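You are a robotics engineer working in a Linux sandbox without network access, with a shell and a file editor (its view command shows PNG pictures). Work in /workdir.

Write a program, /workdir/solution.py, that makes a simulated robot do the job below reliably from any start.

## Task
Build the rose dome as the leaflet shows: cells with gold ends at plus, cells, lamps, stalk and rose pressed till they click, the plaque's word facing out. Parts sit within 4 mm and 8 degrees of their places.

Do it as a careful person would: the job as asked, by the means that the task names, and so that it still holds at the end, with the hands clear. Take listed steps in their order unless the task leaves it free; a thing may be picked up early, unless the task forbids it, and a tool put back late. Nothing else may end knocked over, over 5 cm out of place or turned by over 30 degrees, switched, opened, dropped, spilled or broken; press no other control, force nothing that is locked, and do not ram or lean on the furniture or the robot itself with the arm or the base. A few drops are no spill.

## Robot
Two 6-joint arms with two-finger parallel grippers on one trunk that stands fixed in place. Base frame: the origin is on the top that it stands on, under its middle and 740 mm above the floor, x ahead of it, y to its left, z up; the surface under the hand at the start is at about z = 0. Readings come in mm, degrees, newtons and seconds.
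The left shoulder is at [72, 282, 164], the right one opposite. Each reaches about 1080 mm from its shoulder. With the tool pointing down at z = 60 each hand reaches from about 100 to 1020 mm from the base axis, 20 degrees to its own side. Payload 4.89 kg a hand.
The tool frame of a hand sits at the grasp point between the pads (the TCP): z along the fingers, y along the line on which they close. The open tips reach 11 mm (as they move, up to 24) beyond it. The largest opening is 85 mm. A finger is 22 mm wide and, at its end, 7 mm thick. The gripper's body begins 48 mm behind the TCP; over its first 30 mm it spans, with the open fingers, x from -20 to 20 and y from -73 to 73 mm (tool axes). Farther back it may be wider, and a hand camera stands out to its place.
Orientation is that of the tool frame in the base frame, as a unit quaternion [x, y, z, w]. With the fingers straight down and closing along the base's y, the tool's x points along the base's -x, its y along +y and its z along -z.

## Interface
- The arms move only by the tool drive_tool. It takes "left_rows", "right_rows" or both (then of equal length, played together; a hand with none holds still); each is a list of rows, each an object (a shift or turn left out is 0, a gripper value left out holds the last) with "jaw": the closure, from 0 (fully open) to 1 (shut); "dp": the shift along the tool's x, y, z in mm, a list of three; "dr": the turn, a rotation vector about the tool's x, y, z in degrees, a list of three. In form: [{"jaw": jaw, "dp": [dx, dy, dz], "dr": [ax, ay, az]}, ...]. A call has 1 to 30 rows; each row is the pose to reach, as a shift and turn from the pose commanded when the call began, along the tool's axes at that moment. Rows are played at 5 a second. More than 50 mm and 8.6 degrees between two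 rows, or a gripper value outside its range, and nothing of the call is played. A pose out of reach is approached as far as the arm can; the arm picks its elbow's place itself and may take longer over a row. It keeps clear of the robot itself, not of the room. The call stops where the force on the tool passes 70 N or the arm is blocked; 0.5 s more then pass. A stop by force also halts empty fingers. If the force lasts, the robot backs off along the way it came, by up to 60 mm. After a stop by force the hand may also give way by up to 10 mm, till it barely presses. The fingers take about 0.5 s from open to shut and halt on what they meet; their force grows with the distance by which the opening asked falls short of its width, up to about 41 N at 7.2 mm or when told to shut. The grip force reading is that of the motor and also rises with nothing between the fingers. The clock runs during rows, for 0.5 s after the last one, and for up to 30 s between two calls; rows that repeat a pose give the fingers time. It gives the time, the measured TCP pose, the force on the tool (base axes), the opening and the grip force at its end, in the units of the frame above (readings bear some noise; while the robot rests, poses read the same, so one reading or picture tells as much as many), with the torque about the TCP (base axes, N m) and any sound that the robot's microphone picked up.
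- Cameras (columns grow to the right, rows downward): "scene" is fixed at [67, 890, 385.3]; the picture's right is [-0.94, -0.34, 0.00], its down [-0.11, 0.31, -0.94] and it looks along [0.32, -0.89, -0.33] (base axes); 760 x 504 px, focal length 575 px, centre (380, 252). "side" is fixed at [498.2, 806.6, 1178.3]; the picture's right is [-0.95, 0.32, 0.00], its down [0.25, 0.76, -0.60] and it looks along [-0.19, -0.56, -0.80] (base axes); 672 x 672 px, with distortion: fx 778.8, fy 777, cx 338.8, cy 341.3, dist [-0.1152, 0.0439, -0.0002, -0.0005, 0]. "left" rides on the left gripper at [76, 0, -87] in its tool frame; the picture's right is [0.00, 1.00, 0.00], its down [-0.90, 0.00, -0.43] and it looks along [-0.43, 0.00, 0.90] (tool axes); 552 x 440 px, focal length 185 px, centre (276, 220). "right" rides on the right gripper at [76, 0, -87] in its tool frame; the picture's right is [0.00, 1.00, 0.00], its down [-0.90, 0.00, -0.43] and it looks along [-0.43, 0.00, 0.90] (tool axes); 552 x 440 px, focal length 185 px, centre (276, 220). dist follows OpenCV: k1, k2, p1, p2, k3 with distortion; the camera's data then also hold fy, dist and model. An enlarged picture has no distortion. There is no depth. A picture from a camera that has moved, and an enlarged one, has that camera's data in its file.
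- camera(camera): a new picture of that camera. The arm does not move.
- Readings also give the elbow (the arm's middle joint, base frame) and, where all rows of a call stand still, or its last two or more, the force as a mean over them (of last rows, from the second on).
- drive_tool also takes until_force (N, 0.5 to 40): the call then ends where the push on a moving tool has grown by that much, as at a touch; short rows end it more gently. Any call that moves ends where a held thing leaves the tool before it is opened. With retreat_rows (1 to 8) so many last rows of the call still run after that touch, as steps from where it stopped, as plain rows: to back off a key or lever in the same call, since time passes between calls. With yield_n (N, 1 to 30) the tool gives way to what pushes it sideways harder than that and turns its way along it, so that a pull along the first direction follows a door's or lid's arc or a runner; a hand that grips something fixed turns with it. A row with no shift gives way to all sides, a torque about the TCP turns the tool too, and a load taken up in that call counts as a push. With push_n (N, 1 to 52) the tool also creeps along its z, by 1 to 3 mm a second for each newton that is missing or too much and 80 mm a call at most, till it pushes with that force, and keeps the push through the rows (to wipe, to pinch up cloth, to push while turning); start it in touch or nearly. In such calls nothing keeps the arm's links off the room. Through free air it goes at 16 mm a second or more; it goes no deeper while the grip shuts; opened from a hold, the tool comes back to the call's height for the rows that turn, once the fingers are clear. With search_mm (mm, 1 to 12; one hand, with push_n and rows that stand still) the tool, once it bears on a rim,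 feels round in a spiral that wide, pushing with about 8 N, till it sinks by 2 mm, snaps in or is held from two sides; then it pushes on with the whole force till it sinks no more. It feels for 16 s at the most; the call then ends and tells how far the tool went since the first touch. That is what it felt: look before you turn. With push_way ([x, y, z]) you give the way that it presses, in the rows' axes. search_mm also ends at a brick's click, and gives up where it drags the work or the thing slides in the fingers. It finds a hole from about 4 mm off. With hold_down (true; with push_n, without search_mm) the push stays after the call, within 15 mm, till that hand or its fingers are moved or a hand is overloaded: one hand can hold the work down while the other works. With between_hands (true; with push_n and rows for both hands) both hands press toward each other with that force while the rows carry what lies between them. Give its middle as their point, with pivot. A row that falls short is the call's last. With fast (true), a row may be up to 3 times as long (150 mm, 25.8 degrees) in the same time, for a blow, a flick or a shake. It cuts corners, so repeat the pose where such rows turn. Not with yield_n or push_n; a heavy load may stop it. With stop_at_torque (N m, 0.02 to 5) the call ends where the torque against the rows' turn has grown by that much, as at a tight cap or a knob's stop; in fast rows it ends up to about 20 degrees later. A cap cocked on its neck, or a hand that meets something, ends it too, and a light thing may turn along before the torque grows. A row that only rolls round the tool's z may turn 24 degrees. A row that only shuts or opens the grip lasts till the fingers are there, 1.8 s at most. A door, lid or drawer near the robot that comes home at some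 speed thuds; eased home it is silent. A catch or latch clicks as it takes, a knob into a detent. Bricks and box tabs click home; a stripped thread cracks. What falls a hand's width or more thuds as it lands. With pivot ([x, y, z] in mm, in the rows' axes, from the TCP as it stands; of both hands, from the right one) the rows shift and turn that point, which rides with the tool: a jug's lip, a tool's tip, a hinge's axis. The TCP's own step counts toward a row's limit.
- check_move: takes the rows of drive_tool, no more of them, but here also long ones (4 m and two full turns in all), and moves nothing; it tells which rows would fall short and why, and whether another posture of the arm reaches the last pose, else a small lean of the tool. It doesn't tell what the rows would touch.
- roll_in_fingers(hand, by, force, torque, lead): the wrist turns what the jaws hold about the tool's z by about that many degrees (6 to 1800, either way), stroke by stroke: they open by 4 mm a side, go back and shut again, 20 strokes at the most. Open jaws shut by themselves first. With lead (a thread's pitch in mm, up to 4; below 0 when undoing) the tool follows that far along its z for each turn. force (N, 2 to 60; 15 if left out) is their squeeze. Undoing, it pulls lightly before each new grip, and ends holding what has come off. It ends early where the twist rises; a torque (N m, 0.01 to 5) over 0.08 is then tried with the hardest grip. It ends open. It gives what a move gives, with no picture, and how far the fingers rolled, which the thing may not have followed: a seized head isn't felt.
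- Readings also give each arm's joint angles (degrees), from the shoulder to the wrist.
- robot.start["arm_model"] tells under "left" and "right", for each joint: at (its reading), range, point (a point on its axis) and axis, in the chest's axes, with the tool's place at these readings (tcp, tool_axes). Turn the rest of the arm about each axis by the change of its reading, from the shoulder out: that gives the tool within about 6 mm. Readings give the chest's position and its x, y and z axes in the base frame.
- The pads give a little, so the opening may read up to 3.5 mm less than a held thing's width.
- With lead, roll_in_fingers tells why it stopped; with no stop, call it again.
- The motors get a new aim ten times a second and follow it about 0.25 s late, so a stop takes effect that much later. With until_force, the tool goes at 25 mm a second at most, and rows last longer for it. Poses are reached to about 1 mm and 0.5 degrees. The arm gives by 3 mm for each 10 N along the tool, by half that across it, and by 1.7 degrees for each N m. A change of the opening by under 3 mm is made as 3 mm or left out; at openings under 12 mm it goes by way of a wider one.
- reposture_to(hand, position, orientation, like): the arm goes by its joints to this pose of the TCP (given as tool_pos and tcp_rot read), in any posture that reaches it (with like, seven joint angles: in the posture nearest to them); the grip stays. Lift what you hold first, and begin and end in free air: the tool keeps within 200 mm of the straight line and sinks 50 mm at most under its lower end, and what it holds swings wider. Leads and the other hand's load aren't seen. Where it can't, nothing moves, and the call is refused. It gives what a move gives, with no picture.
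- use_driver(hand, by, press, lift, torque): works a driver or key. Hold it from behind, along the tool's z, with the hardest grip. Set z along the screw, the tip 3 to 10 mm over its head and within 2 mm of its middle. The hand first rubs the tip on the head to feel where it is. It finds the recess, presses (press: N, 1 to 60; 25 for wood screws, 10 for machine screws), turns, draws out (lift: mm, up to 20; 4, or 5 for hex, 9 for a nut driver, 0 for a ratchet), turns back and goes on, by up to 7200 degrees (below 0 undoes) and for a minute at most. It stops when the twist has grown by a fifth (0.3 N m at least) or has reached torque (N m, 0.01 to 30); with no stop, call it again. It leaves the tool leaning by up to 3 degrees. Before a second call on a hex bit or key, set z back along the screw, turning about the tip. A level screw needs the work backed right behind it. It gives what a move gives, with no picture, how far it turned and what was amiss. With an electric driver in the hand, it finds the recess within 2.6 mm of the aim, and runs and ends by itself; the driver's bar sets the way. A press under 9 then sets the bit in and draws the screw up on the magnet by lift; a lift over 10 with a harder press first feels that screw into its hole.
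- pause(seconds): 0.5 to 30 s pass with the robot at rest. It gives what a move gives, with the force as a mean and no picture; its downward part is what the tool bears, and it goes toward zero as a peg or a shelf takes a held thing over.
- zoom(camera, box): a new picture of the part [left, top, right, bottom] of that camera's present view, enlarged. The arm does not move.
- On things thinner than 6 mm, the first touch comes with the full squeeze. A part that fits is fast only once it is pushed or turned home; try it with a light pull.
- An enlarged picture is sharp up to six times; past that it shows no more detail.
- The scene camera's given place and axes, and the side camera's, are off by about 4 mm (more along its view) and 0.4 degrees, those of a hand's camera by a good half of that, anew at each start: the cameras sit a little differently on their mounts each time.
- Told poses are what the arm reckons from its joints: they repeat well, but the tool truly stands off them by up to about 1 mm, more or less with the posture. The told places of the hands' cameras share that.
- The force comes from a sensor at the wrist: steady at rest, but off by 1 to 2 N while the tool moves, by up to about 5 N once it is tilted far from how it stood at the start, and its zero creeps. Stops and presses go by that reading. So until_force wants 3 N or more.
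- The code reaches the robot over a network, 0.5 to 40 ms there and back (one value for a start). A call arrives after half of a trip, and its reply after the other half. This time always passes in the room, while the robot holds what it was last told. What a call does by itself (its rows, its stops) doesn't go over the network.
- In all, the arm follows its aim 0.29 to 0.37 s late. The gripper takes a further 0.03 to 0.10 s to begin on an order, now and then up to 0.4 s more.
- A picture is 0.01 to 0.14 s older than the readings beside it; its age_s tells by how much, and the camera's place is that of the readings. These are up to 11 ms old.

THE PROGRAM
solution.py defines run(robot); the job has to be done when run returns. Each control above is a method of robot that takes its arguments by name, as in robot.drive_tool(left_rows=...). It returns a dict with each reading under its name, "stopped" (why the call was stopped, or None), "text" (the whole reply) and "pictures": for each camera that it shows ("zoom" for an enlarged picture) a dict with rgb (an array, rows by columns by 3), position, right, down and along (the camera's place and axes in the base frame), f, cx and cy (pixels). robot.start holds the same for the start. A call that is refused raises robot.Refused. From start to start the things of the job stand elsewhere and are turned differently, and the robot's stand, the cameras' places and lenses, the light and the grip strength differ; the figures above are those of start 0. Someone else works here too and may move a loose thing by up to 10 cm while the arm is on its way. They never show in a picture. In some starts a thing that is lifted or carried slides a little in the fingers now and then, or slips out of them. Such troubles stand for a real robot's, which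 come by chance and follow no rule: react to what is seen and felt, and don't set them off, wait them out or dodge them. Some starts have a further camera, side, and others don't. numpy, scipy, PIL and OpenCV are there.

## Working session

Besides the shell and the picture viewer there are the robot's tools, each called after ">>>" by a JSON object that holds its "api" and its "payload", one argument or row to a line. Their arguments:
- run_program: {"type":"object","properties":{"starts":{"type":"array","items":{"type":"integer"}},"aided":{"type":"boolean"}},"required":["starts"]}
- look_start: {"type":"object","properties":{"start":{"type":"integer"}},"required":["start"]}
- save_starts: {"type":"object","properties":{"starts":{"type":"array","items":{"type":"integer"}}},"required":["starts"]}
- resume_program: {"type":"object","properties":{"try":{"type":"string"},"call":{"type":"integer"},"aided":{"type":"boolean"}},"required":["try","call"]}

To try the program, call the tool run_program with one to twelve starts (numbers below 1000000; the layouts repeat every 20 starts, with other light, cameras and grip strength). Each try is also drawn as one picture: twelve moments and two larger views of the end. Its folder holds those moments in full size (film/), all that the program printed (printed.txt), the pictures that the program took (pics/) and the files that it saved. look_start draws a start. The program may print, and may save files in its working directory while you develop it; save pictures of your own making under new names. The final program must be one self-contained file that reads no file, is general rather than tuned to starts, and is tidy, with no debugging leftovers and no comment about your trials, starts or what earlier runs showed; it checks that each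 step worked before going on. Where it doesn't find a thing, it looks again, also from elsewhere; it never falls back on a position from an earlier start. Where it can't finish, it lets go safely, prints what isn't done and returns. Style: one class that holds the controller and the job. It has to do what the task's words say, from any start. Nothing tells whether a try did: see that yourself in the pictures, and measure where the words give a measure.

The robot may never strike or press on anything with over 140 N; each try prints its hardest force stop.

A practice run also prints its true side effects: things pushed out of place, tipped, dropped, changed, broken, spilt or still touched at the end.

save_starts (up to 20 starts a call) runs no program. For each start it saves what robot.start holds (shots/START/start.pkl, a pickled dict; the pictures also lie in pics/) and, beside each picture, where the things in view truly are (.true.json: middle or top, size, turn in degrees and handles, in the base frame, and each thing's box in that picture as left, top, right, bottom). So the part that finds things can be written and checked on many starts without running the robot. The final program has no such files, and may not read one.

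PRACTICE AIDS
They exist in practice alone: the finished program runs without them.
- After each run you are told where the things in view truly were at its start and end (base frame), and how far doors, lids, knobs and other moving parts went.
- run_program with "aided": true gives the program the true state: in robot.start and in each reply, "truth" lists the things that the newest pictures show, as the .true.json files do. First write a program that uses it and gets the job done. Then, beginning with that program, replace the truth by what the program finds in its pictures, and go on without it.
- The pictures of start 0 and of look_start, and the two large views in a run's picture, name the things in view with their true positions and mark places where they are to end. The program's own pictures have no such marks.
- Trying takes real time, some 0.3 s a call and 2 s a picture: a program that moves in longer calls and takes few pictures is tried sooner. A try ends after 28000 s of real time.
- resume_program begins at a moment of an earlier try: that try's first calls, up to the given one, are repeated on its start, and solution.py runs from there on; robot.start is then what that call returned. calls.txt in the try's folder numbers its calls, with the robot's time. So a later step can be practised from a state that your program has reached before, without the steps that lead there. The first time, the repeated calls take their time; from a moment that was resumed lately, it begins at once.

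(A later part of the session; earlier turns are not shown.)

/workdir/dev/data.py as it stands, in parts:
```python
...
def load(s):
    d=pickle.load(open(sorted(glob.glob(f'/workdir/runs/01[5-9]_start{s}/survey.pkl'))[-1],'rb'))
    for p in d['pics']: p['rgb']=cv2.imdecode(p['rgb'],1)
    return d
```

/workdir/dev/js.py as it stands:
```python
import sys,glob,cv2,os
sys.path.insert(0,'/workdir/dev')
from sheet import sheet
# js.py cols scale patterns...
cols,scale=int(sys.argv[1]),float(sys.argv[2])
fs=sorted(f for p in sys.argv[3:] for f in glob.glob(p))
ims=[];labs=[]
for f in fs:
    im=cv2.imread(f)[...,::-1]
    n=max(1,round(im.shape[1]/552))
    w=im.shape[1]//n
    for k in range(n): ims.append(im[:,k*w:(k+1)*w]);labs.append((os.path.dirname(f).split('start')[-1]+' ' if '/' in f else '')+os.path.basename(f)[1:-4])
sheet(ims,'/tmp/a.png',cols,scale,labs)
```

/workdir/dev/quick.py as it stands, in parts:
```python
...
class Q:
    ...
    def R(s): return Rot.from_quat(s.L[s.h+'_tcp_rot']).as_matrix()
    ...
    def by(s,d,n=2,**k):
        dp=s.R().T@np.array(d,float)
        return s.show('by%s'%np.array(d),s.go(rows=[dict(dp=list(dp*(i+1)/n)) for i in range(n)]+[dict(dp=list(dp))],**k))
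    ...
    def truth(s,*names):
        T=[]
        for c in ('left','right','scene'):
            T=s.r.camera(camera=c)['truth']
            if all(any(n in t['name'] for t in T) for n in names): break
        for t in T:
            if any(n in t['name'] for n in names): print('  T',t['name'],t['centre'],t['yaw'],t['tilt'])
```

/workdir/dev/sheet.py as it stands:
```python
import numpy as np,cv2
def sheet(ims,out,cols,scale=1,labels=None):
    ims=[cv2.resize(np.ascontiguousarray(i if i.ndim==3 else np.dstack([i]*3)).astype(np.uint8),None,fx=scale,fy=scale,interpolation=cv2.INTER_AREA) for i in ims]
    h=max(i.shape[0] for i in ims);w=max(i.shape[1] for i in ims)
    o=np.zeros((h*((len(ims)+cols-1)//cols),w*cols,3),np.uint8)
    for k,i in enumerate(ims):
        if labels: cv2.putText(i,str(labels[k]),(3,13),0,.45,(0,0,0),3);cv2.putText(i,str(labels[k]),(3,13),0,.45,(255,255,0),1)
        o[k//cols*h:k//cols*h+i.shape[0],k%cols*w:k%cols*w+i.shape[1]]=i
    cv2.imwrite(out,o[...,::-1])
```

```bash
cd /workdir; awk '/fetch collar/{f=1} f' runs/032_start46/log.txt | head -70 | cut -c1-190; cat runs/032_start44/log.txt | cut -c1-190
```

```text
#381 t514 r613 fetch collar
#389 t522 r630 update_things left 
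  -> dome[ 447 -376  157]0.64 rose[ 135 -239   38]0.77 plaque[ 213 -369   27]0.88
    #393 r [ 339.9 -270.3  450.6] F [ 0.  -0.2 -1. ] w 85.1 0.0 thud, thud 
#397 t528 r642 update_things right 
  -> dome[ 447 -376  157]0.64 rose[ 135 -239   38]0.73 plaque[ 213 -369   27]0.86
#397 t528 r643 search_base collar
  #406 search_base collar sup 0.0 moved [ 0.  0. -0.] [-0. -0.  0.] [291.6  -3.7  66. ] err [ 34.6 462.3  56. ] tilt 0.0/57 dyaw 23.1
#414 t548 r659 update_things left 
  -> dome[ 447 -376  157]0.64 rose[ 135 -239   38]0.73 plaque[ 213 -369   27]0.86
#422 t555 r665 update_things right 
  -> dome[ 446 -376  158]0.64 rose[ 136 -238   38]0.81 plaque[ 213 -369   27]0.93
#422 t555 r665 search_base collar
  #431 search_base collar sup 0.0 moved [ 0. -0.  0.] [ 0.  0. -0.] [291.6  -3.7  66. ] err [ 34.6 462.3  56. ] tilt 0.0/57 dyaw 23.1
#439 t574 r679 update_things left 
  -> dome[ 446 -376  158]0.64 rose[ 136 -238   38]0.81 plaque[ 213 -369   27]0.93
#447 t581 r685 update_things right 
  -> dome[ 447 -375  157]0.60 collar[ 258 -467   12]0.76 plaque[ 214 -368   27]0.90
  #457 examine collar sup 0.77 moved [-0.4 -1.4 -0.6] [ 0.8  0.6 -1.1] [ 257.4 -467.2   10.5] err [ 0.4 -1.2  0.5] tilt 59.2/57 dyaw -0.4
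  #457 examine collar sup 0.78 moved [-0. -0. -0.] [0. 0. 0.] [ 257.4 -467.2   10.5] err [ 0.4 -1.2  0.5] tilt 59.3/57 dyaw -0.4
#457 t599 r698 direct_grasp right collar  
    check: right row 4: the arm would meet the robot's body; short by 2.0 mm and 10.0 degree
    check: right row 5: the arm would meet the robot's body; short by 1.0 mm and 5.0 degrees
    check: right row 15: the arm would meet the robot's body; short by 47.0 mm and 0.0 degre
    check: right row 8: the arm would meet the robot's body; short by 25.0 mm and 0.0 degree
    check: right row 8: the arm would meet the robot's body; short by 7.0 mm and 9.0 degrees
    check: right row 12: the arm would meet the robot's body; short by 17.0 mm and 0.0 degre
#463 t599 r701 direct_grasp left collar  
#463 t599 r701 direct_grasp right collar  6
    check: right row 4: the arm would meet the robot's body; short by 3.0 mm and 8.0 degrees
    check: right row 4: the arm would meet the robot's body; short by 2.0 mm and 11.0 degree
    check: right row 14: the arm would meet the robot's body; short by 7.0 mm and 3.0 degree
    check: right row 4: the arm would meet the robot's body; short by 2.0 mm and 10.0 degree
    check: right row 5: the arm would meet the robot's body; short by 1.0 mm and 5.0 degrees
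    check: right row 15: the arm would meet the robot's body; short by 47.0 mm and 0.0 degre
    check: right row 8: the arm would meet the robot's body; short by 25.0 mm and 0.0 degree
    check: right row 8: the arm would meet the robot's body; short by 7.0 mm and 9.0 degrees
    check: right row 12: the arm would meet the robot's body; short by 17.0 mm and 0.0 degre
    check: right row 4: the arm would meet the robot's body; short by 3.0 mm and 10.0 degree
    check: right row 4: the arm would meet the robot's body; short by 2.0 mm and 8.0 degrees
    check: right row 15: the arm would meet the robot's body; short by 56.0 mm and 0.0 degre
  -> price 6.6 open 25 tilt 39 az 73
#477 t599 r709 pick right collar 
    #479 r [ 243.4 -516.8   59.8] F [ 1.8  1.2 -0.4] w 25.2 0.0  
  #480 pick collar sup 0.76 moved [ 0.4  0.3 -0.5] [ 0.  -0.1 -0.1] [ 258.  -466.7   10.5] err [ 1.  -0.7  0.5] tilt 59.3/57 dyaw -0.5
    #481 r [ 248.3 -499.4   39.1] F [ 0.9  1.2 -0.1] w 25.2 0.1  
    #482 r [ 252.1 -488.6   25.6] F [ 1.2  0.1 -0.5] w 25.2 0.1  TOUCH
    #483 r [ 252.2 -488.7   25.8] F [1.4 0.3 0.5] w 12.8 27.2  
    #484 r [ 252.  -488.3   65.6] F [ 0.8  1.5 -1.2] w 12.8 27.3  
#484 t614 r717 insert right 
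    check: right row 1: the arm would meet the robot's body; short by 70.0 mm and 0.0 degree
    check: right row 1: the arm would meet the robot's body; short by 70.0 mm and 0.0 degree
    check: right row 1: the arm would meet the robot's body; short by 100.0 mm and 0.0 degre
    check: right row 1: the arm would meet the robot's body; short by 70.0 mm and 0.0 degree
    check: right row 1: the arm would meet the robot's body; short by 70.0 mm and 0.0 degree
    check: right row 1: the arm would meet the robot's body; short by 100.0 mm and 0.0 degre
  !! insert the collar can't be brought to its place as it is held
  !! fetch the collar can't be brought to its place as it is held
#490 t614 r725 recover collar
#491 t617 r726 fetch collar
    check: right row 1: the arm would meet the robot's body; short by 54.0 mm and 12.0 degre
    check: right row 1: the arm would meet the robot's body; short by 60.0 mm and 0.0 degree
    check: right row 1: the arm would meet the robot's body; short by 90.0 mm and 0.0 degree
#500 t620 r733 update_things left 
  -> dome[ 447 -375  157]0.60 plaque[ 214 -368   27]0.90
    check: right row 1: the arm would meet the robot's body; short by 49.0 mm and 14.0 degre
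    check: right row 1: the arm would meet the robot's body; short by 60.0 mm and 0.0 degree
    check: right row 1: the arm would meet the robot's body; short by 60.0 mm and 0.0 degree
  !! fetch the right hand finds no way up to look
#505 t623 r737 recover collar
#12 t7 r12 update_things left 
  -> deck[399 450  12]0.93 cell[249 306  13]0.84 cell[249 397  11]0.77 stalk[249 387  44]0.61 lamp[278 405  12]0.84 lamp[509 284  11]0.77
#12 t7 r22 update_things right 
  -> dome[ 427 -244  159]0.63 deck[399 450  12]0.93 rose[ 226 -177   38]0.86 collar[ 297 -344   11]0.91 cell[249 306  13]0.84 cell[249 397  11]0.77 stalk[ 310 -144   44]0.80 lamp[278 405  12
#12 t7 r28 calibrate right
  #27 calibrate base sup 0.57 moved [ 1.7 -1.4  0. ] [0.  0.  0.1] [259.9  86.4  15. ] err [ 4.9  2.4 -0. ] tilt 0.0/0 dyaw 0.1
#33 t47 r51 update_things right 
  -> dome[ 427 -244  158]0.62 deck[399 450  12]0.93 rose[ 226 -177   38]0.86 collar[ 297 -344   12]0.91 cell[249 306  13]0.84 cell[249 397  11]0.77 stalk[ 311 -144   44]0.73 lamp[278 405  12
  #46 calibrate base sup 0.56 moved [ 1.6 -1.4 -0. ] [0.  0.  0.2] [259.9  86.5  15. ] err [ 4.9  2.5 -0. ] tilt 0.0/0 dyaw 0.2
#52 t76 r75 update_things right 
  -> dome[ 427 -243  157]0.58 deck[399 450  12]0.93 rose[ 227 -177   39]0.82 collar[ 297 -344   11]0.94 cell[249 306  13]0.84 cell[249 397  11]0.77 stalk[ 311 -144   44]0.95 lamp[278 405  12
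  #65 calibrate base sup 0.58 moved [ 1.6 -1.4 -0. ] [0.  0.  0.2] [259.9  86.5  15. ] err [ 4.9  2.5 -0. ] tilt 0.0/0 dyaw 0.2
#72 t108 r103 update_things right 
  -> dome[ 427 -245  160]0.78 deck[399 450  12]0.93 rose[ 226 -176   39]0.88 collar[ 297 -344   12]0.93 cell[249 306  13]0.84 cell[249 397  11]0.77 stalk[ 310 -144   43]0.76 lamp[278 405  12
  !! calibrate the right camera gets no clear view of the base
  FINAL ['cell', 'cell', 'deck', 'lamp', 'lamp', 'stalk', 'collar', 'rose', 'plaque', 'dome']
END #74 t114 r107 cpu13
```

View /workdir/runs/032_start46/film.png

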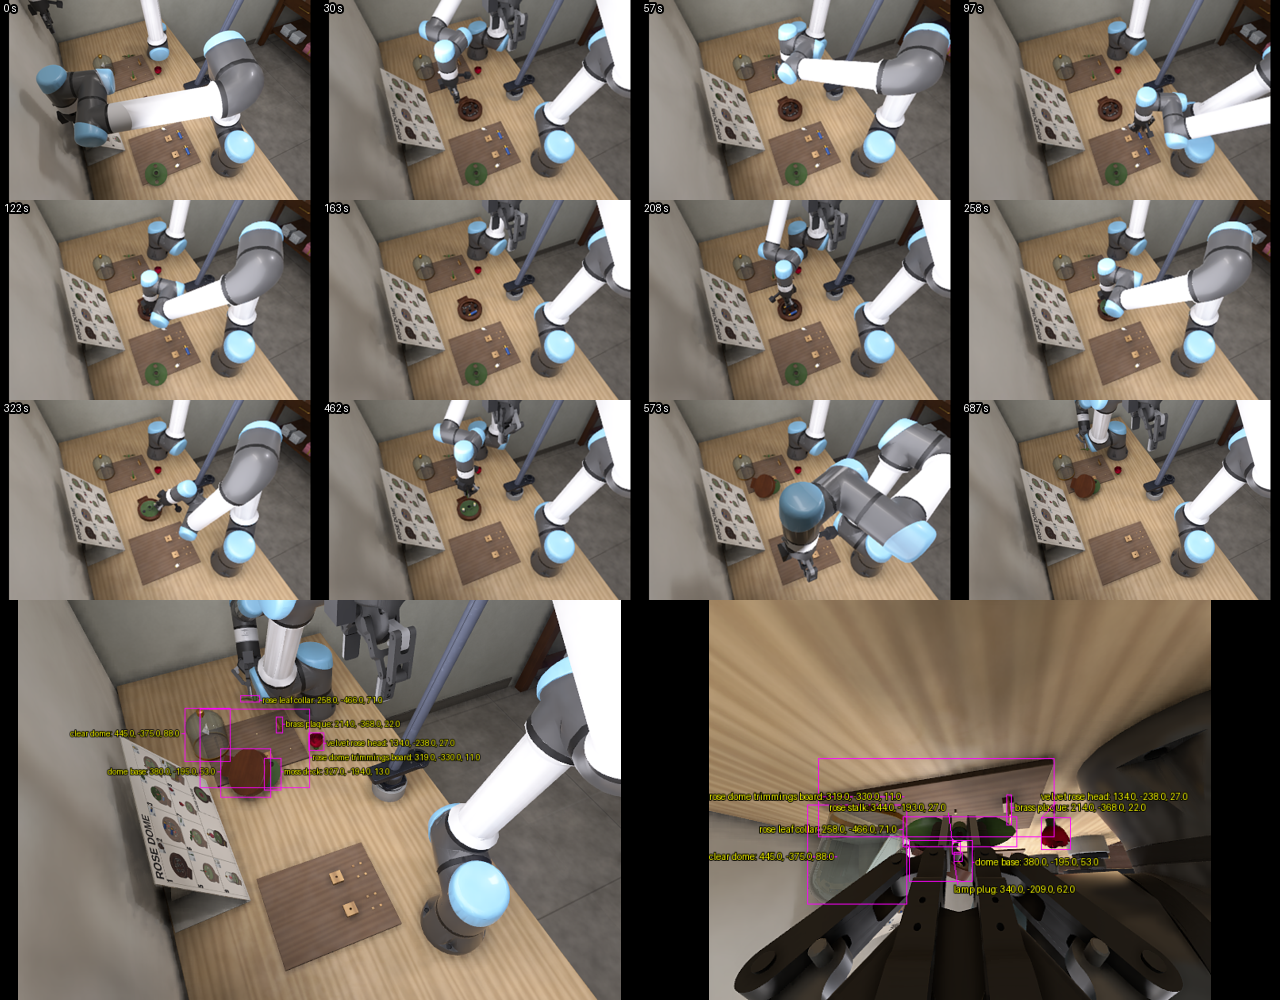

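```bash
cd /workdir && awk '/pick right stalk/{f=1} /fetch collar/{f=0} f' runs/032_start46/log.txt | cut -c1-190; python3 dev/js.py 3 0.8 'runs/032_start44/v0027*'
```

```text
#330 t444 r500 pick right stalk 
    #332 r [ 295.9 -255.6  102.9] F [ 0.2  0.  -1. ] w 24.8 0.0  
  #333 pick stalk sup 0.97 moved [ 0.2  0.1 -0. ] [-0.1 -0.2 -0. ] [ 295.9 -255.1   48.3] err [-0.1 -0.1  0.3] tilt 0.3/0
    #334 r [ 296.  -254.7   75.8] F [-0.4  0.  -0.8] w 24.8 0.1  
    #335 r [ 295.8 -254.8   58.6] F [0.2 0.  0.3] w 24.8 0.1  
    #336 r [ 295.9 -254.8   58. ] F [0.3 0.  0.9] w 12.8 27.8  
    #337 r [ 295.7 -254.8   97.9] F [ 0.4 -0.5 -1.4] w 12.8 27.9  
#337 t458 r512 insert right 
    #340 r [292.6  -3.  172.9] F [ 0.3  0.3 -0.8] w 12.8 27.7  
  #341 refit_base base sup 0.84 moved [-1.5 -0.5  0. ] [ 0.  -0.   0.1] [293.5 -17.   15. ] err [ 0.5 -0.   0. ] tilt 0.0/0 dyaw 0.1
    #343 r [292.5  -2.8 102.6] F [-0.5 -0.7 -0.9] w 12.8 28.1  
  #344 refit_base base sup 0.92 moved [-0.1 -0.  -0. ] [ 0. -0. -0.] [293.4 -17.   15. ] err [ 0.4 -0.   0. ] tilt 0.0/0 dyaw 0.1
  #345 check_grip stalk sup 0.65 moved [ 0.1 -0.2  0.5] [ 0.1 -0.3 -0. ] [292.8  -3.2  92.2] err [ 0.8 -0.2 -0.8] tilt 0.3/0
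    #346 r [291.2  -3.3 102.4] F [ 0.3 -0.8 -0.8] w 12.8 28.1  
    #347 r [291.3  -3.1  81.2] F [ 0.3 -0.5 -0.2] w 12.8 28.0  
    #348 r [291.5  -3.1  74.7] F [ 0.   0.3 -1.2] w 12.8 27.5  TOUCH
    #349 r [291.5  -3.1  74.7] F [-0.6 -0.6  2.4] w 12.8 27.6  
    #350 r [291.6  -3.   74.2] F [-1.2 -1.3  6.4] w 12.8 27.8  
    #351 r [291.8  -2.9  72.8] F [-1.1 -1.3  6.7] w 12.8 27.8  
    #352 r [291.9  -2.9  71.8] F [-1.7 -2.4 11.2] w 12.8 27.8  
    #353 r [292.1  -2.7  71.3] F [ 0.8 -2.1 14.1] w 12.8 27.7  
    #354 r [292.3  -2.5  70.7] F [ 0.3 -1.8 17.8] w 12.8 28.2  
    #355 r [292.5  -2.2  70.2] F [ 0.3 -2.2 20.4] w 12.8 28.0  
    #356 r [292.7  -2.   68.4] F [-0.4 -2.7 21.3] w 12.8 27.9  
    #357 r [292.8  -2.1  66.2] F [-0.5 -3.  23.4] w 12.8 27.5  
    #358 r [292.8  -2.1  66.2] F [-0.3 -0.9 27.6] w 12.8 28.0  
    #359 r [292.8  -2.1  66.2] F [-1.4 -2.1 32.7] w 12.8 27.6  
    #360 r [292.8  -2.   66.1] F [-2.5 -3.3 38. ] w 12.8 27.3  
    #361 r [292.9  -2.   66.1] F [-3.3 -4.2 43.4] w 12.8 27.8  
    #362 r [292.9  -2.   66.1] F [-4.3 -5.1 48.8] w 12.8 27.5  
  #363 check_grip stalk sup 0.39 moved [-0.7 -0.  -0.7] [ 0.   3.4 -0. ] [293.6  -1.9  56.3] err [ 0.6  0.1 -1.7] tilt 2.9/2
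  went_in stalk touch 6.42 end [ 0.4  0.7 -1.4] F 48.8  True
#363 t488 r569 let_go right 26
    #364 r [292.8  -2.   66.2] F [4.5 4.  3.5] w 12.8 28.4  
    #365 r [292.8  -2.   66.2] F [ 0.2  0.1 -0.5] w 25.6 0.1  
    #366 r [292.1  -3.9 109.6] F [ 0.2 -0.3 -1.1] w 25.6 0.1  
#366 t495 r579 secure stalk
  #367 refit_base base sup 0.86 moved [-0.1 -0.   0. ] [ 0. -0.  0.] [293.3 -17.1  15. ] err [ 0.3 -1.1  0. ] tilt 0.0/0 dyaw 0.1
  #368 in_place stalk sup 0.19 moved [-0.4 -0.2  0.1] [-0.4  0.3  0. ] [291.4  -3.7  62.1] err [-1.6 -1.7  3.1] tilt 0.6/2
#368 t495 r581 press_from_above right stalk
    #370 r [290.6  -3.8 142.3] F [ 0.4 -0.2 -5.7] w 4.9 25.9  
    #371 r [291.5  -3.5 117.1] F [-0.3  0.  -5.9] w 4.9 25.1  
    #372 r [291.4  -3.3 115.5] F [-0.3  0.  -5.5] w 4.9 25.1  
    #373 r [291.5  -3.5 113.6] F [-0.4  0.1 -5.2] w 4.9 24.9  
    #374 r [291.3  -3.1 111.7] F [ 0.1  0.1 -5.1] w 4.9 25.6  
    #375 r [291.   -3.9 109.9] F [ 0.4 -0.4 -4.1] w 4.9 24.9  
    #376 r [291.   -3.8 109.9] F [ 0.1 -0.6  2. ] w 4.9 25.8  
    #377 r [291.3  -3.4 109.8] F [-0.3 -0.6  6.7] w 4.9 25.5  
    #378 r [291.6  -2.6 109.8] F [-0.7 -1.3 11.7] w 4.9 25.5  
    #379 r [291.9  -2.5 109.7] F [-0.7 -0.9 16.3] w 4.9 25.0  
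    #380 r [292.4  -2.7 108.2] F [ 0.1  0.5 16.4] w 4.9 25.2 snap 
    #381 r [291.4  -3.8 165.8] F [-0.1  0.4 -6.1] w 4.9 25.3  
```

```bash
cd /workdir && awk '/fetch lamp/{n++} n>=2 && n<=5' runs/032_start47/log.txt | grep -v "check:" | cut -c1-190 | head -120
```

```text
#242 t349 r357 fetch lamp
#251 t358 r365 update_things left 
  -> dome[ 440 -251  160]0.66 rose[ 217 -190   38]0.78 collar[ 310 -316   14]0.93 stalk[ 330 -196   44]0.80 lamp[588 287  11]0.76 plaque[ 248 -311   27]0.96
  #261 examine lamp sup 0.84 moved [ 3.8 -0.1 -2.7] [-1.3 -0.5  0.7] [590.6 282.7   7.5] err [ 0.6 -0.3  0.5] tilt 90.5/90
  #261 examine lamp sup 0.86 moved [-0. -0. -0.] [-0.   0.1  0.7] [590.6 282.7   7.5] err [ 0.6 -0.3  0.5] tilt 90.6/90
#261 t371 r375 direct_grasp left lamp  
  -> price 2.9 open 26 tilt 61 az 130
#263 t371 r377 pick left lamp 
    #265 l [562.8 320.5  81.1] F [-0.2  1.  -2.8] w 25.5 0.1  
    #266 l [551.9 328.6  45.4] F [ 0.1  0.9 -3.6] w 25.5 0.0  
  #267 pick lamp sup 0.83 moved [ 0.   0.5 -1.5] [ 0.5 -0.   0. ] [591.3 281.3   7.5] err [ 1.3 -1.7  0.5] tilt 90.6/90
    #268 l [568.  309.   32.5] F [-0.3  1.  -3.6] w 25.5 0.0  
    #269 l [577.4 297.2  23.7] F [-0.2  0.3 -3.4] w 25.5 0.1  
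    #270 l [577.4 297.2  23.7] F [-0.1  0.5 -3.4] w 14.0 35.3  
    #271 l [577.7 297.4  63.1] F [-0.2  0.7 -3.9] w 14.0 34.8  
#271 t390 r389 insert left 
    #274 l [352.1  65.6 146.9] F [ 0.5  0.5 -1.6] w 14.0 35.1  
    #275 l [305.2  46.5 155.9] F [-0.2  0.3 -1.9] w 14.0 35.2  
  #276 refit_base base sup 0.87 moved [-2.8 -1.8  0. ] [ 0.  -0.   1.9] [308.7  -5.   15. ] err [ 1.7 -1.  -0. ] tilt 0.0/0 dyaw 0.2
    #278 l [304.9  46.5  86.3] F [-0.2  0.1 -1.6] w 14.0 34.9  
  #279 refit_base base sup 0.74 moved [ 0.  -0.4 -0. ] [ 0.  -0.  -0.1] [309.   -5.1  15. ] err [ 2.  -1.1 -0. ] tilt 0.0/0 dyaw 0.1
  #280 check_grip lamp sup 0.66 moved [-1.1 -0.4 -1.1] [-0.2  0.4  0.1] [317.5  33.4  67.2] err [ 1.5 -0.6  0.2] tilt 0.3/1
    #281 l [303.7  43.5  86. ] F [-0.1  0.2 -1.7] w 14.0 34.8  
    #282 l [304.2  43.4  67.3] F [-0.1  0.2 -1.2] w 14.0 34.5  
    #283 l [304.1  43.3  63.7] F [-0.1  0.3 -0.6] w 14.0 34.8  TOUCH
    #284 l [306.4  38.3  56.3] F [ 0.6  0.9 -0.1] w 13.5 35.1  stopped in row 3 (left hand): it sank and bears again, or is held from two sides; the commanded pose is now the measured one
  feel 17s [[2.3, -5.0, -7.2]] it sank and bears again, or is held from two sides; the comm
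    #285 l [306.3  38.4  56.3] F [0.  0.9 4. ] w 13.5 35.2  
    #286 l [306.2  38.4  56.2] F [-0.2  1.1  8.7] w 13.5 34.7  
    #287 l [306.2  38.4  56.2] F [-1.2  1.9 14.3] w 13.5 34.8  
    #288 l [306.2  38.4  56. ] F [-1.   1.8 19.2] w 13.5 34.7  
    #289 l [306.1  38.3  55.8] F [-1.7  2.  22.3] w 13.5 34.9  
    #290 l [306.2  38.1  55.5] F [-1.8  2.8 27.9] w 14.0 34.5  
    #291 l [306.1  38.1  55.5] F [-3.2  2.8 33.5] w 14.0 35.2  
    #292 l [306.1  38.2  55.5] F [-3.9  2.9 38.7] w 14.0 35.1  
    #293 l [306.7  38.   54.8] F [-1.9  2.9 41.6] w 14.8 34.7  
    #294 l [306.6  38.   54.7] F [-3.7  3.9 46.6] w 14.8 34.3  
  #295 check_grip lamp sup 0.26 moved [ 1.2 -0.   0.7] [-0.1 -0.2  0. ] [319.2  25.1  34.9] err [43.2 55.1 -0.1] tilt 2.4/1
  went_in lamp touch 9.74 end [ 4.2 -7.4  0.2] F 46.6  True
#295 t436 r471 let_go left 22
    #296 l [307.   37.7  54.8] F [0.2 1.1 4.2] w 14.8 35.2  
    #297 l [307.   37.7  54.8] F [ 0.   0.3 -1.4] w 22.0 0.1  
    #298 l [290.4  54.7  91.8] F [-0.1  0.5 -2. ] w 22.0 0.0  
#298 t442 r480 secure lamp
  #299 refit_base base sup 0.76 moved [-4.8  2.2 -0. ] [ 0.  -0.   1.4] [304.9  -8.   15. ] err [ 1.9 -2.  -0. ] tilt 0.0/0 dyaw -0.5
  #300 in_place lamp sup 0.08 moved [ 1.9 -1.4  0.8] [ 0.   0.2 -0. ] [311.7  31.3  39.3] err [36.7 63.3  4.3] tilt 0.2/1
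#306 t446 r487 update_things left 
  -> dome[ 440 -251  160]0.66 rose[ 217 -190   38]0.78 collar[ 310 -316   14]0.93 stalk[ 330 -196   44]0.80 plaque[ 248 -311   27]0.96
  #310 refit_base base sup 0.83 moved [ 0.4  1.5 -0. ] [ 0.  -0.   0.9] [303.9  -6.7  15. ] err [ 0.9 -0.7 -0. ] tilt 0.0/0 dyaw 0.4
  #311 in_place lamp sup 0.28 moved [ 1.1  2.9 -0.7] [ 0.2 -0.1 -0. ] [305.8  33.7  37.8] err [30.8 65.7  2.8] tilt 0.2/1
#317 t455 r496 update_things left 
  -> dome[ 440 -251  160]0.66 rose[ 217 -190   38]0.78 collar[ 310 -316   14]0.93 stalk[ 330 -196   44]0.80 plaque[ 248 -311   27]0.96
  #321 refit_base base sup 0.83 moved [ 0.2  0.3 -0. ] [ 0. -0.  0.] [303.7  -6.5  15. ] err [ 0.7 -0.5 -0. ] tilt 0.0/0 dyaw 0.4
  #322 in_place lamp sup 0.26 moved [ 1.   3.  -0.7] [ 0.2 -0.1  0. ] [305.6  34.   37.8] err [30.6 66.   2.8] tilt 0.2/1
  !! secure the lamp has not stayed in its place
#322 t458 r501 recover lamp
#324 t462 r503 fetch lamp
#330 t466 r510 update_things left 
  -> dome[ 440 -251  160]0.66 rose[ 217 -190   38]0.78 collar[ 310 -316   14]0.93 stalk[ 330 -196   44]0.80 plaque[ 248 -311   27]0.96
#338 t472 r516 update_things right 
  -> dome[ 439 -249  160]0.62 rose[ 217 -188   38]0.76 collar[ 310 -314   14]0.94 stalk[ 330 -193   44]0.78 lamp[ 507 -235   11]0.57 plaque[ 248 -309   27]0.93
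#338 t472 r518 search_base lamp
  #348 search_base lamp sup 0.43 moved [-0.6  1.3 -3.6] [ 0.1 -6.3  0.1] [305.7  30.4  33.8] err [30.7 62.4 -1.2] tilt 6.3/1
  !! fetch the lamp is not where it seemed to be
#351 t493 r537 recover lamp
#353 t497 r539 fetch lamp
#359 t501 r544 update_things right 
  -> dome[ 439 -249  160]0.63 rose[ 217 -188   38]0.84 collar[ 310 -314   14]0.96 stalk[ 330 -194   44]0.74 lamp[ 507 -236   11]0.56 plaque[ 248 -309   27]0.92
#359 t501 r545 search_base lamp
  #368 search_base lamp sup 0.42 moved [-0.7  1.3 -3.4] [ 0.7 -6.2  0.1] [305.7  30.3  34. ] err [30.7 62.3 -1. ] tilt 6.2/1
  !! fetch the lamp is not where it seemed to be
#371 t519 r560 recover lamp
#373 t523 r562 fetch lamp
#379 t527 r567 update_things right 
  -> dome[ 439 -249  160]0.63 rose[ 217 -189   38]0.80 collar[ 310 -314   14]0.92 stalk[ 330 -194   44]0.83 lamp[ 507 -236   11]0.58 plaque[ 248 -310   27]0.96
#379 t527 r569 search_base lamp
  #388 search_base lamp sup 0.43 moved [-0.6  1.1 -3.5] [-0.  -6.1  0.1] [305.8  30.4  33.9] err [30.8 62.4 -1.1] tilt 6.1/1
  !! fetch the lamp is not where it seemed to be
#391 t546 r585 recover lamp
```

```bash
cd /workdir && cp /tmp/a.png /tmp/b.png; python3 dev/js.py 4 0.75 'runs/032_start47/v02[789]*' 'runs/032_start47/v03[01]*' 
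```

```text
(no output)
```

View /tmp/a.png

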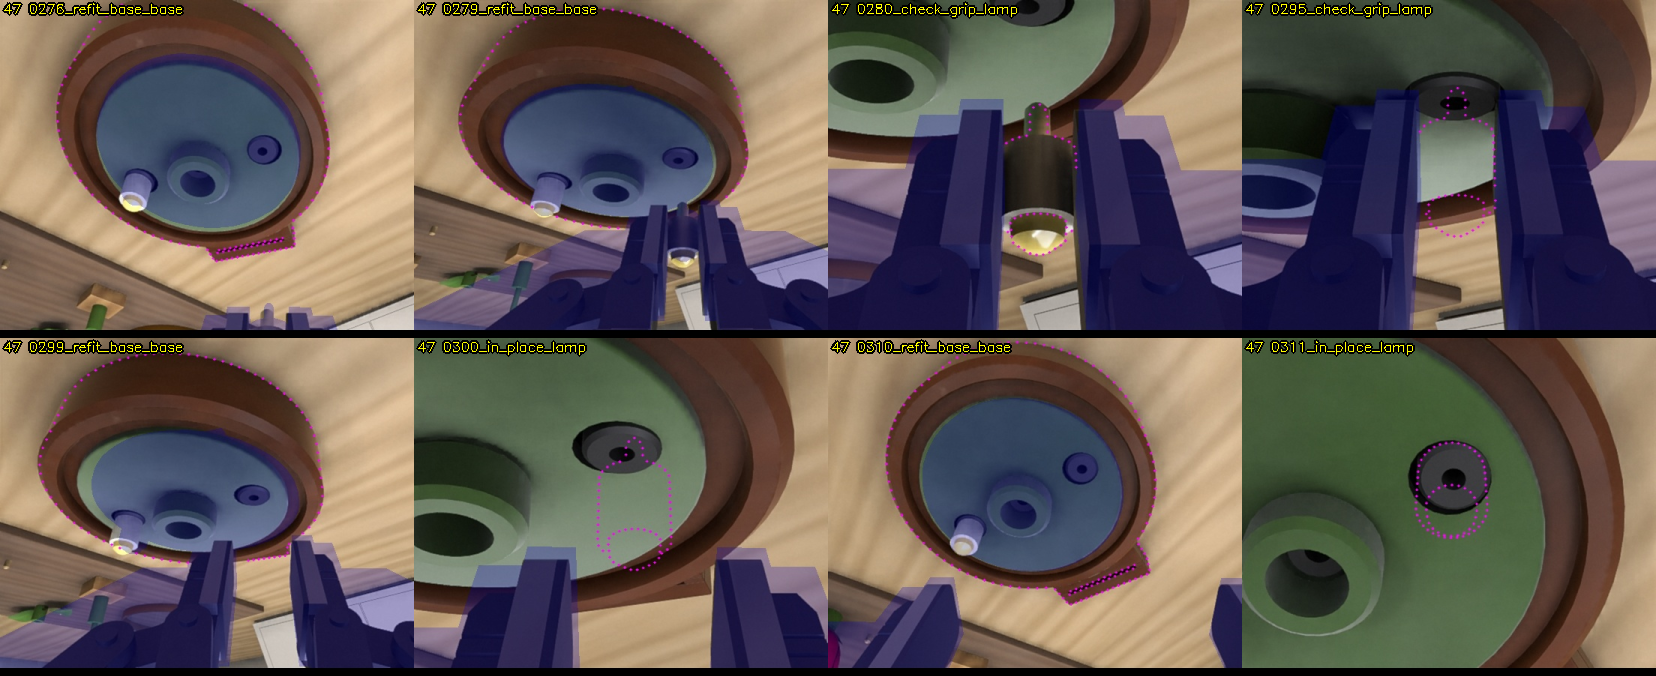

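View /tmp/b.png

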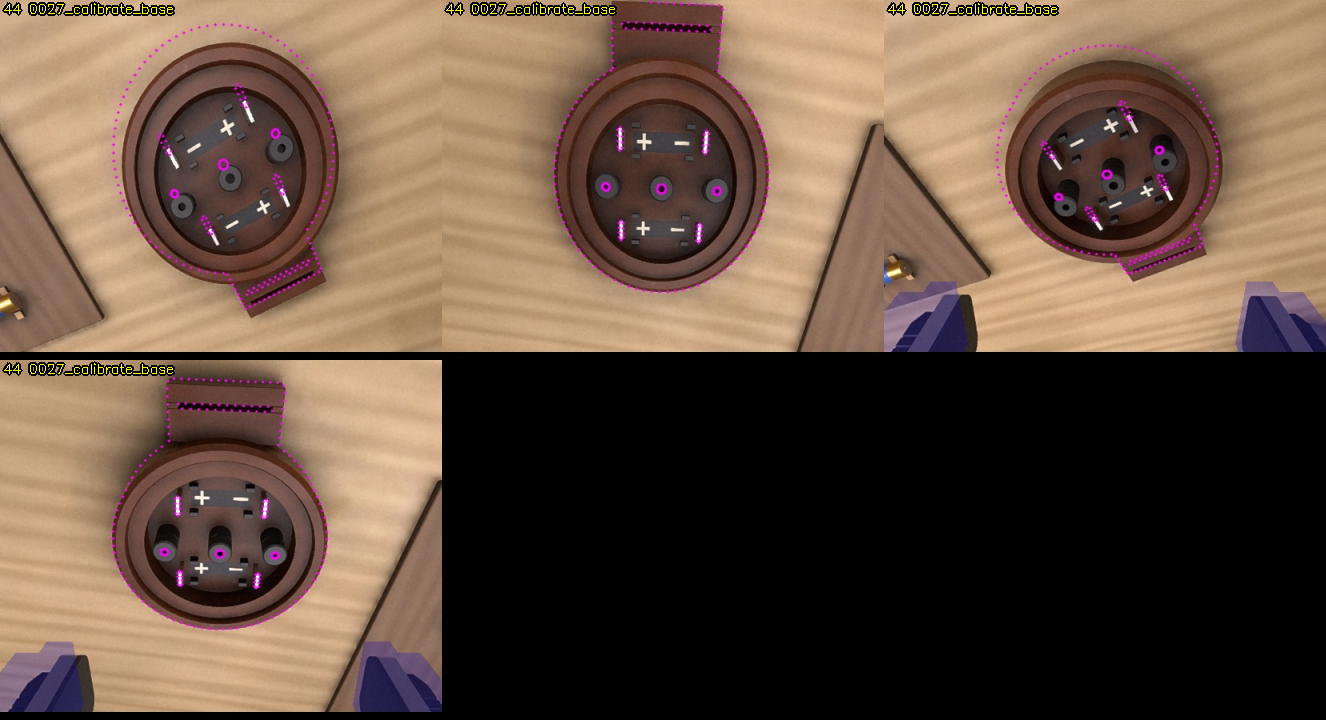

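```bash
cd /workdir && sed -n 12,28p runs/032_start44/calls.txt | cut -c1-200; ls runs/032_start44/pics | head -40; python3 - <<'E'
import json,glob
for f in sorted(glob.glob('/workdir/runs/032_start44/pics/*.json'))[8:14]:
    d=json.load(open(f));print(f[-22:],{k:d[k] for k in d if k in('position','along','age_s','right')})
E
```

```text
12 7.1 s zoom
13 14.4 s check_move
14 17.2 s drive_tool
15 17.4 s check_move
16 23.0 s drive_tool
17 24.1 s drive_tool
18 24.1 s zoom
19 24.2 s check_move
20 29.9 s drive_tool
21 29.9 s zoom
22 30.0 s check_move
23 35.7 s drive_tool
24 35.7 s zoom
25 35.8 s check_move
26 41.5 s drive_tool
27 41.5 s zoom
28 41.8 s check_move
000_left.json
000_left.png
000_right.json
000_right.png
000_scene.json
000_scene.png
000_side.json
000_side.png
003_zoom.json
003_zoom.png
004_zoom.json
004_zoom.png
005_zoom.json
005_zoom.png
006_zoom.json
006_zoom.png
010_zoom.json
010_zoom.png
011_zoom.json
011_zoom.png
012_zoom.json
012_zoom.png
013_zoom.json
013_zoom.png
021_zoom.json
021_zoom.png
025_zoom.json
025_zoom.png
029_zoom.json
029_zoom.png
033_zoom.json
033_zoom.png
037_zoom.json
037_zoom.png
038_zoom.json
038_zoom.png
039_zoom.json
039_zoom.png
040_zoom.json
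040_zoom.png
t44/pics/010_zoom.json {'position': [264.3, -269.4, 537.0], 'right': [-0.0006, 1.0, 0.0012], 'along': [0.4274, 0.0013, -0.904], 'age_s': 0.05}
t44/pics/011_zoom.json {'position': [264.4, -269.4, 537.0], 'right': [-0.0006, 1.0, 0.0012], 'along': [0.4274, 0.0013, -0.904], 'age_s': 0.034}
t44/pics/012_zoom.json {'position': [264.4, -269.4, 537.0], 'right': [-0.0006, 1.0, 0.0012], 'along': [0.4275, 0.0013, -0.904], 'age_s': 0.051}
t44/pics/013_zoom.json {'position': [264.4, -269.4, 537.0], 'right': [-0.0006, 1.0, 0.0012], 'along': [0.4275, 0.0013, -0.904], 'age_s': 0.034}
t44/pics/021_zoom.json {'position': [266.5, 89.5, 284.4], 'right': [-0.3745, -0.9272, 0.0], 'along': [-0.3981, 0.1607, -0.9031], 'age_s': 0.03}
t44/pics/025_zoom.json {'position': [266.4, 88.2, 284.8], 'right': [-0.141, 0.99, 0.0036], 'along': [0.4231, 0.0635, -0.9039], 'age_s': 0.044}
```

```bash
cd /workdir && cat dev/quick.py - > solution.py <<'E'
def run(robot):
    q=Q(robot,'left');R=q.R()
    q.show=lambda t,r:(setattr(q,'L',r),r)[1]
    cmd=np.array(q.L['left_tool_pos'],float)
    def to(p,step,**k):
        nonlocal cmd
        d=np.array(p)-cmd;n=max(1,int(np.ceil(np.linalg.norm(d)/step)))
        r=q.by(d,n,**k)
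        if r['stopped']: cmd=np.array([p[0],p[1],r['left_tool_pos'][2]])
        else: cmd=np.array(p,float)
        return r
    to((304.1,43.3,68),5)
    for j in range(-2,3):
        for i in range(-2,3):
            p=np.array([304.1+0.7*i,43.3+0.7*j])
            to((*cmd[:2],67.5),3);to((*p,67.5),3);t=q.L['time']
            r=to((*p,61.5),1.2,until_force=4)
            print(i,j,np.array(r['left_tool_pos'][:2])-p,r['left_tool_pos'],r['left_contact_force'],r['left_width'],'T' if r['stopped'] else '')
E
```

```text
(no output)
```

>>> {"api": "resume_program", "payload": {
  "try": "032_start47",
  "call": 280,
  "aided": true
}}

```text
start 47: the program ran to its end; ended at 507 s after 76 calls; force stops 0; side effects: dome lamp1 is still touched; picture: runs/033_start47/film.png
truly, at the start (base frame, mm): dome base middle [306.0, 0.0, 15.0], turned 58.0 degrees; moss deck middle [489.0, 360.0, 17.0], turned 158.0 degrees; rose leaf collar middle [310.0, -314.0, 17.0], turned -112.0 degrees; brass plaque middle [249.0, -309.0, 22.0], turned -90.0 degrees; clear dome middle [440.0, -249.0, 88.0], turned -109.0 degrees; battery cell middle [251.0, 335.0, 15.0], turned -90.0 degrees; battery cell middle [251.0, 245.0, 15.0], turned -90.0 degrees; lamp plug middle [312.0, 202.0, 15.0], turned -164.0 degrees; lamp plug middle [512.0, 213.0, 15.0], turned -105.0 degrees; rose stalk middle [329.0, -195.0, 48.0], turned -90.0 degrees; velvet rose head middle [217.0, -189.0, 35.0], turned 111.0 degrees; rose dome trimmings board middle [354.0, -270.0, 11.0], turned -90.0 degrees; rose dome leaflet middle [635.0, 5.0, 133.0], turned -90.0 degrees; rose dome parts board middle [360.0, 290.0, 10.0], turned -90.0 degrees
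truly, at the end (base frame, mm): dome base middle [307.0, -4.0, 15.0], turned 61.0 degrees; moss deck middle [297.0, 3.0, 33.0], turned 61.0 degrees; rose leaf collar middle [310.0, -314.0, 17.0], turned -112.0 degrees; brass plaque middle [249.0, -309.0, 22.0], turned -90.0 degrees; clear dome middle [440.0, -249.0, 88.0], turned -109.0 degrees; battery cell middle [320.0, -11.0, 14.0], turned 62.0 degrees; battery cell middle [271.0, 16.0, 13.0], turned 62.0 degrees; lamp plug middle [278.0, -29.0, 35.0], turned 105.0 degrees; lamp plug middle [323.0, 31.0, 43.0], turned 173.0 degrees; rose stalk middle [329.0, -195.0, 48.0], turned -90.0 degrees; velvet rose head middle [217.0, -189.0, 35.0], turned 111.0 degrees; rose dome parts board middle [361.0, 290.0, 10.0], turned -90.0 degrees; rose dome leaflet middle [635.0, 5.0, 133.0], turned -90.0 degrees; rose dome trimmings board middle [354.0, -270.0, 11.0], turned -90.0 degrees
-2 -2 [ 0.5 -0.2] [303.2, 41.7, 63.7] [-0.2, 0.4, -1.1] 14.0 T
-1 -2 [ 0.7 -0.4] [304.1, 41.5, 63.7] [-0.2, 0.9, -1.1] 14.0 T
0 -2 [ 0.9 -0.2] [305.0, 41.7, 63.8] [0.0, 0.6, -0.9] 14.0 T
1 -2 [ 1.  -0.5] [305.8, 41.4, 63.7] [-0.2, 0.3, -1.8] 14.0 T
2 -2 [ 1.3 -0.4] [306.8, 41.5, 63.7] [-0.2, 0.3, -1.3] 14.0 T
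-2 -1 [ 1.4 -0.8] [304.1, 41.8, 63.5] [-0.1, 0.7, -1.3] 14.0 T
-1 -1 [ 1.9 -0.5] [305.3, 42.1, 63.8] [-0.6, 0.5, -1.1] 14.0 T
0 -1 [ 2.6 -0.8] [306.7, 41.8, 63.5] [-0.2, 0.6, -1.2] 14.0 T
1 -1 [ 3. -1.] [307.8, 41.6, 63.8] [-0.4, 0.7, -1.2] 14.0 T
2 -1 [ 3.1 -0.8] [308.6, 41.8, 63.6] [-0.3, 0.4, -0.9] 14.0 T
-2 0 [ 3.2 -0.7] [305.9, 42.6, 63.8] [-0.2, 0.4, -1.1] 14.0 T
-1 0 [ 3.6 -0.8] [307.0, 42.5, 63.6] [-0.3, 0.3, -0.8] 14.0 T
0 0 [ 4.2 -1.1] [308.3, 42.2, 63.6] [-0.1, -0.1, -0.9] 14.0 T
1 0 [ 4.8 -1.1] [309.6, 42.2, 63.6] [-0.3, 0.4, -0.9] 14.0 T
2 0 [ 5.2 -1.2] [310.7, 42.1, 62.7] [1.5, -0.7, 1.0] 14.0 
-2 1 [ 4.9 -1.2] [307.6, 42.8, 63.5] [-0.2, 0.2, -1.0] 14.0 T
-1 1 [ 5.2 -0.9] [308.6, 43.1, 63.3] [-0.4, 0.5, -1.2] 14.0 T
0 1 [ 5.9 -1.3] [310.0, 42.7, 63.6] [0.0, 0.6, -0.9] 14.0 T
1 1 [ 6.3 -1.4] [311.1, 42.6, 62.4] [1.4, 0.0, 0.8] 14.0 
2 1 [ 5.9 -1.3] [311.4, 42.7, 61.7] [0.2, 0.5, -1.2] 14.0 
-2 2 [ 5.7 -1.3] [308.4, 43.4, 63.5] [-0.5, 0.5, -1.5] 14.0 T
-1 2 [ 6.3 -1.3] [309.7, 43.4, 63.7] [-0.1, 0.2, -0.9] 14.0 T
0 2 [ 6.8 -1.5] [310.9, 43.2, 62.6] [0.5, -0.3, -0.7] 14.0 T
1 2 [ 7.3 -1.4] [312.1, 43.3, 61.8] [-0.1, 0.4, -1.3] 14.0 
2 2 [ 7.  -1.7] [312.5, 43.0, 61.7] [-0.4, 0.2, -1.4] 14.0
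```

```bash
cd /workdir && cat dev/quick.py - > solution.py <<'E'
def run(robot):
    q=Q(robot,'left');R=q.R()
    q.show=lambda t,r:(setattr(q,'L',r),r)[1]
    cmd=np.array(q.L['left_tool_pos'],float)
    def to(p,step,**k):
        nonlocal cmd
        d=np.array(p)-cmd;n=max(1,int(np.ceil(np.linalg.norm(d)/step)))
        r=q.by(d,n,**k)
        cmd=np.array(r['left_tool_pos'] if k else p,float)
        return r
    c=np.array([302.0,46.0])
    to((*c,69),5);to((*c,66.5),1.2,until_force=4)
    for j in range(-2,3):
        o=[]
        for i in range(-2,3):
            p=c+0.6*np.array([i,j])
            to((*cmd[:2],68),3);to((*p,68),3);t=q.L['time']
            r=to((*p,60.5),1.2,until_force=4)
            o.append('%s%5.1f%s'%(np.array(r['left_tool_pos'][:2])-p,r['left_tool_pos'][2],'T' if r['stopped'] else ' '))
        print(j,*o)
    print(r['stopped'],r['left_tcp_rot']);q.truth('lamp','base')
E
```

```text
(no output)
```

>>> {"api": "resume_program", "payload": {
  "try": "032_start47",
  "call": 280,
  "aided": true
}}

```text
start 47: the program ran to its end; ended at 518 s after 78 calls; force stops 0; side effects: dome lamp1 is still touched; picture: runs/034_start47/film.png
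truly, at the start (base frame, mm): dome base middle [306.0, 0.0, 15.0], turned 58.0 degrees; moss deck middle [489.0, 360.0, 17.0], turned 158.0 degrees; rose leaf collar middle [310.0, -314.0, 17.0], turned -112.0 degrees; brass plaque middle [249.0, -309.0, 22.0], turned -90.0 degrees; clear dome middle [440.0, -249.0, 88.0], turned -109.0 degrees; battery cell middle [251.0, 335.0, 15.0], turned -90.0 degrees; battery cell middle [251.0, 245.0, 15.0], turned -90.0 degrees; lamp plug middle [312.0, 202.0, 15.0], turned -164.0 degrees; lamp plug middle [512.0, 213.0, 15.0], turned -105.0 degrees; rose stalk middle [329.0, -195.0, 48.0], turned -90.0 degrees; velvet rose head middle [217.0, -189.0, 35.0], turned 111.0 degrees; rose dome trimmings board middle [354.0, -270.0, 11.0], turned -90.0 degrees; rose dome leaflet middle [635.0, 5.0, 133.0], turned -90.0 degrees; rose dome parts board middle [360.0, 290.0, 10.0], turned -90.0 degrees
truly, at the end (base frame, mm): dome base middle [308.0, -3.0, 15.0], turned 61.0 degrees; moss deck middle [297.0, 3.0, 33.0], turned 61.0 degrees; rose leaf collar middle [310.0, -314.0, 17.0], turned -112.0 degrees; brass plaque middle [249.0, -309.0, 22.0], turned -90.0 degrees; clear dome middle [440.0, -249.0, 88.0], turned -109.0 degrees; lamp plug middle [279.0, -28.0, 35.0], turned 104.0 degrees; lamp plug middle [314.0, 35.0, 42.0], turned 174.0 degrees; rose stalk middle [329.0, -195.0, 48.0], turned -90.0 degrees; velvet rose head middle [217.0, -189.0, 35.0], turned 111.0 degrees; rose dome parts board middle [361.0, 290.0, 10.0], turned -90.0 degrees; rose dome trimmings board middle [354.0, -270.0, 11.0], turned -90.0 degrees; rose dome leaflet middle [635.0, 5.0, 133.0], turned -90.0 degrees
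-2 [ 0.1 -0.6] 63.7T [-0.3 -0.1] 63.7T [-0.1  0.1] 63.3T [ 0.7 -0.2] 63.7T [-0.5 -0.1] 63.7T
-1 [0.  0.2] 63.3T [0.6 0.4] 61.8  [-0.1 -0.2] 61.0  [-0.6  0.2] 60.6  [ 0.5 -0.5] 63.8T
0 [0.1 0. ] 61.2  [-0.4  0.4] 60.6  [ 0.  -0.6] 60.8  [0.2 0. ] 60.4T [-0.5 -0.2] 61.6 
1 [0.8 0.5] 63.6T [ 0.  -0.7] 63.7T [0.  0.1] 61.2  [-0.6  0.2] 61.2  [0.7 0.3] 63.7T
2 [ 0.2 -0.1] 61.5  [-0.2  0.2] 60.7  [ 0.1 -1.1] 63.7T [-0.7  0.3] 61.2  [-0.2  0.4] 60.9T
stopped in row 8 (left hand): the force on the tool changed by as much as was asked; the commanded pose now lies on the row's line, as far along as the tool got [0.374, 0.891, -0.101, 0.238]
  T dome base [308.0, -3.0, 15.0] 61.0 0
  T lamp plug [279.0, -28.0, 35.0] 104.0 0
  T lamp plug [314.0, 35.0, 42.0] 174.0 1
```

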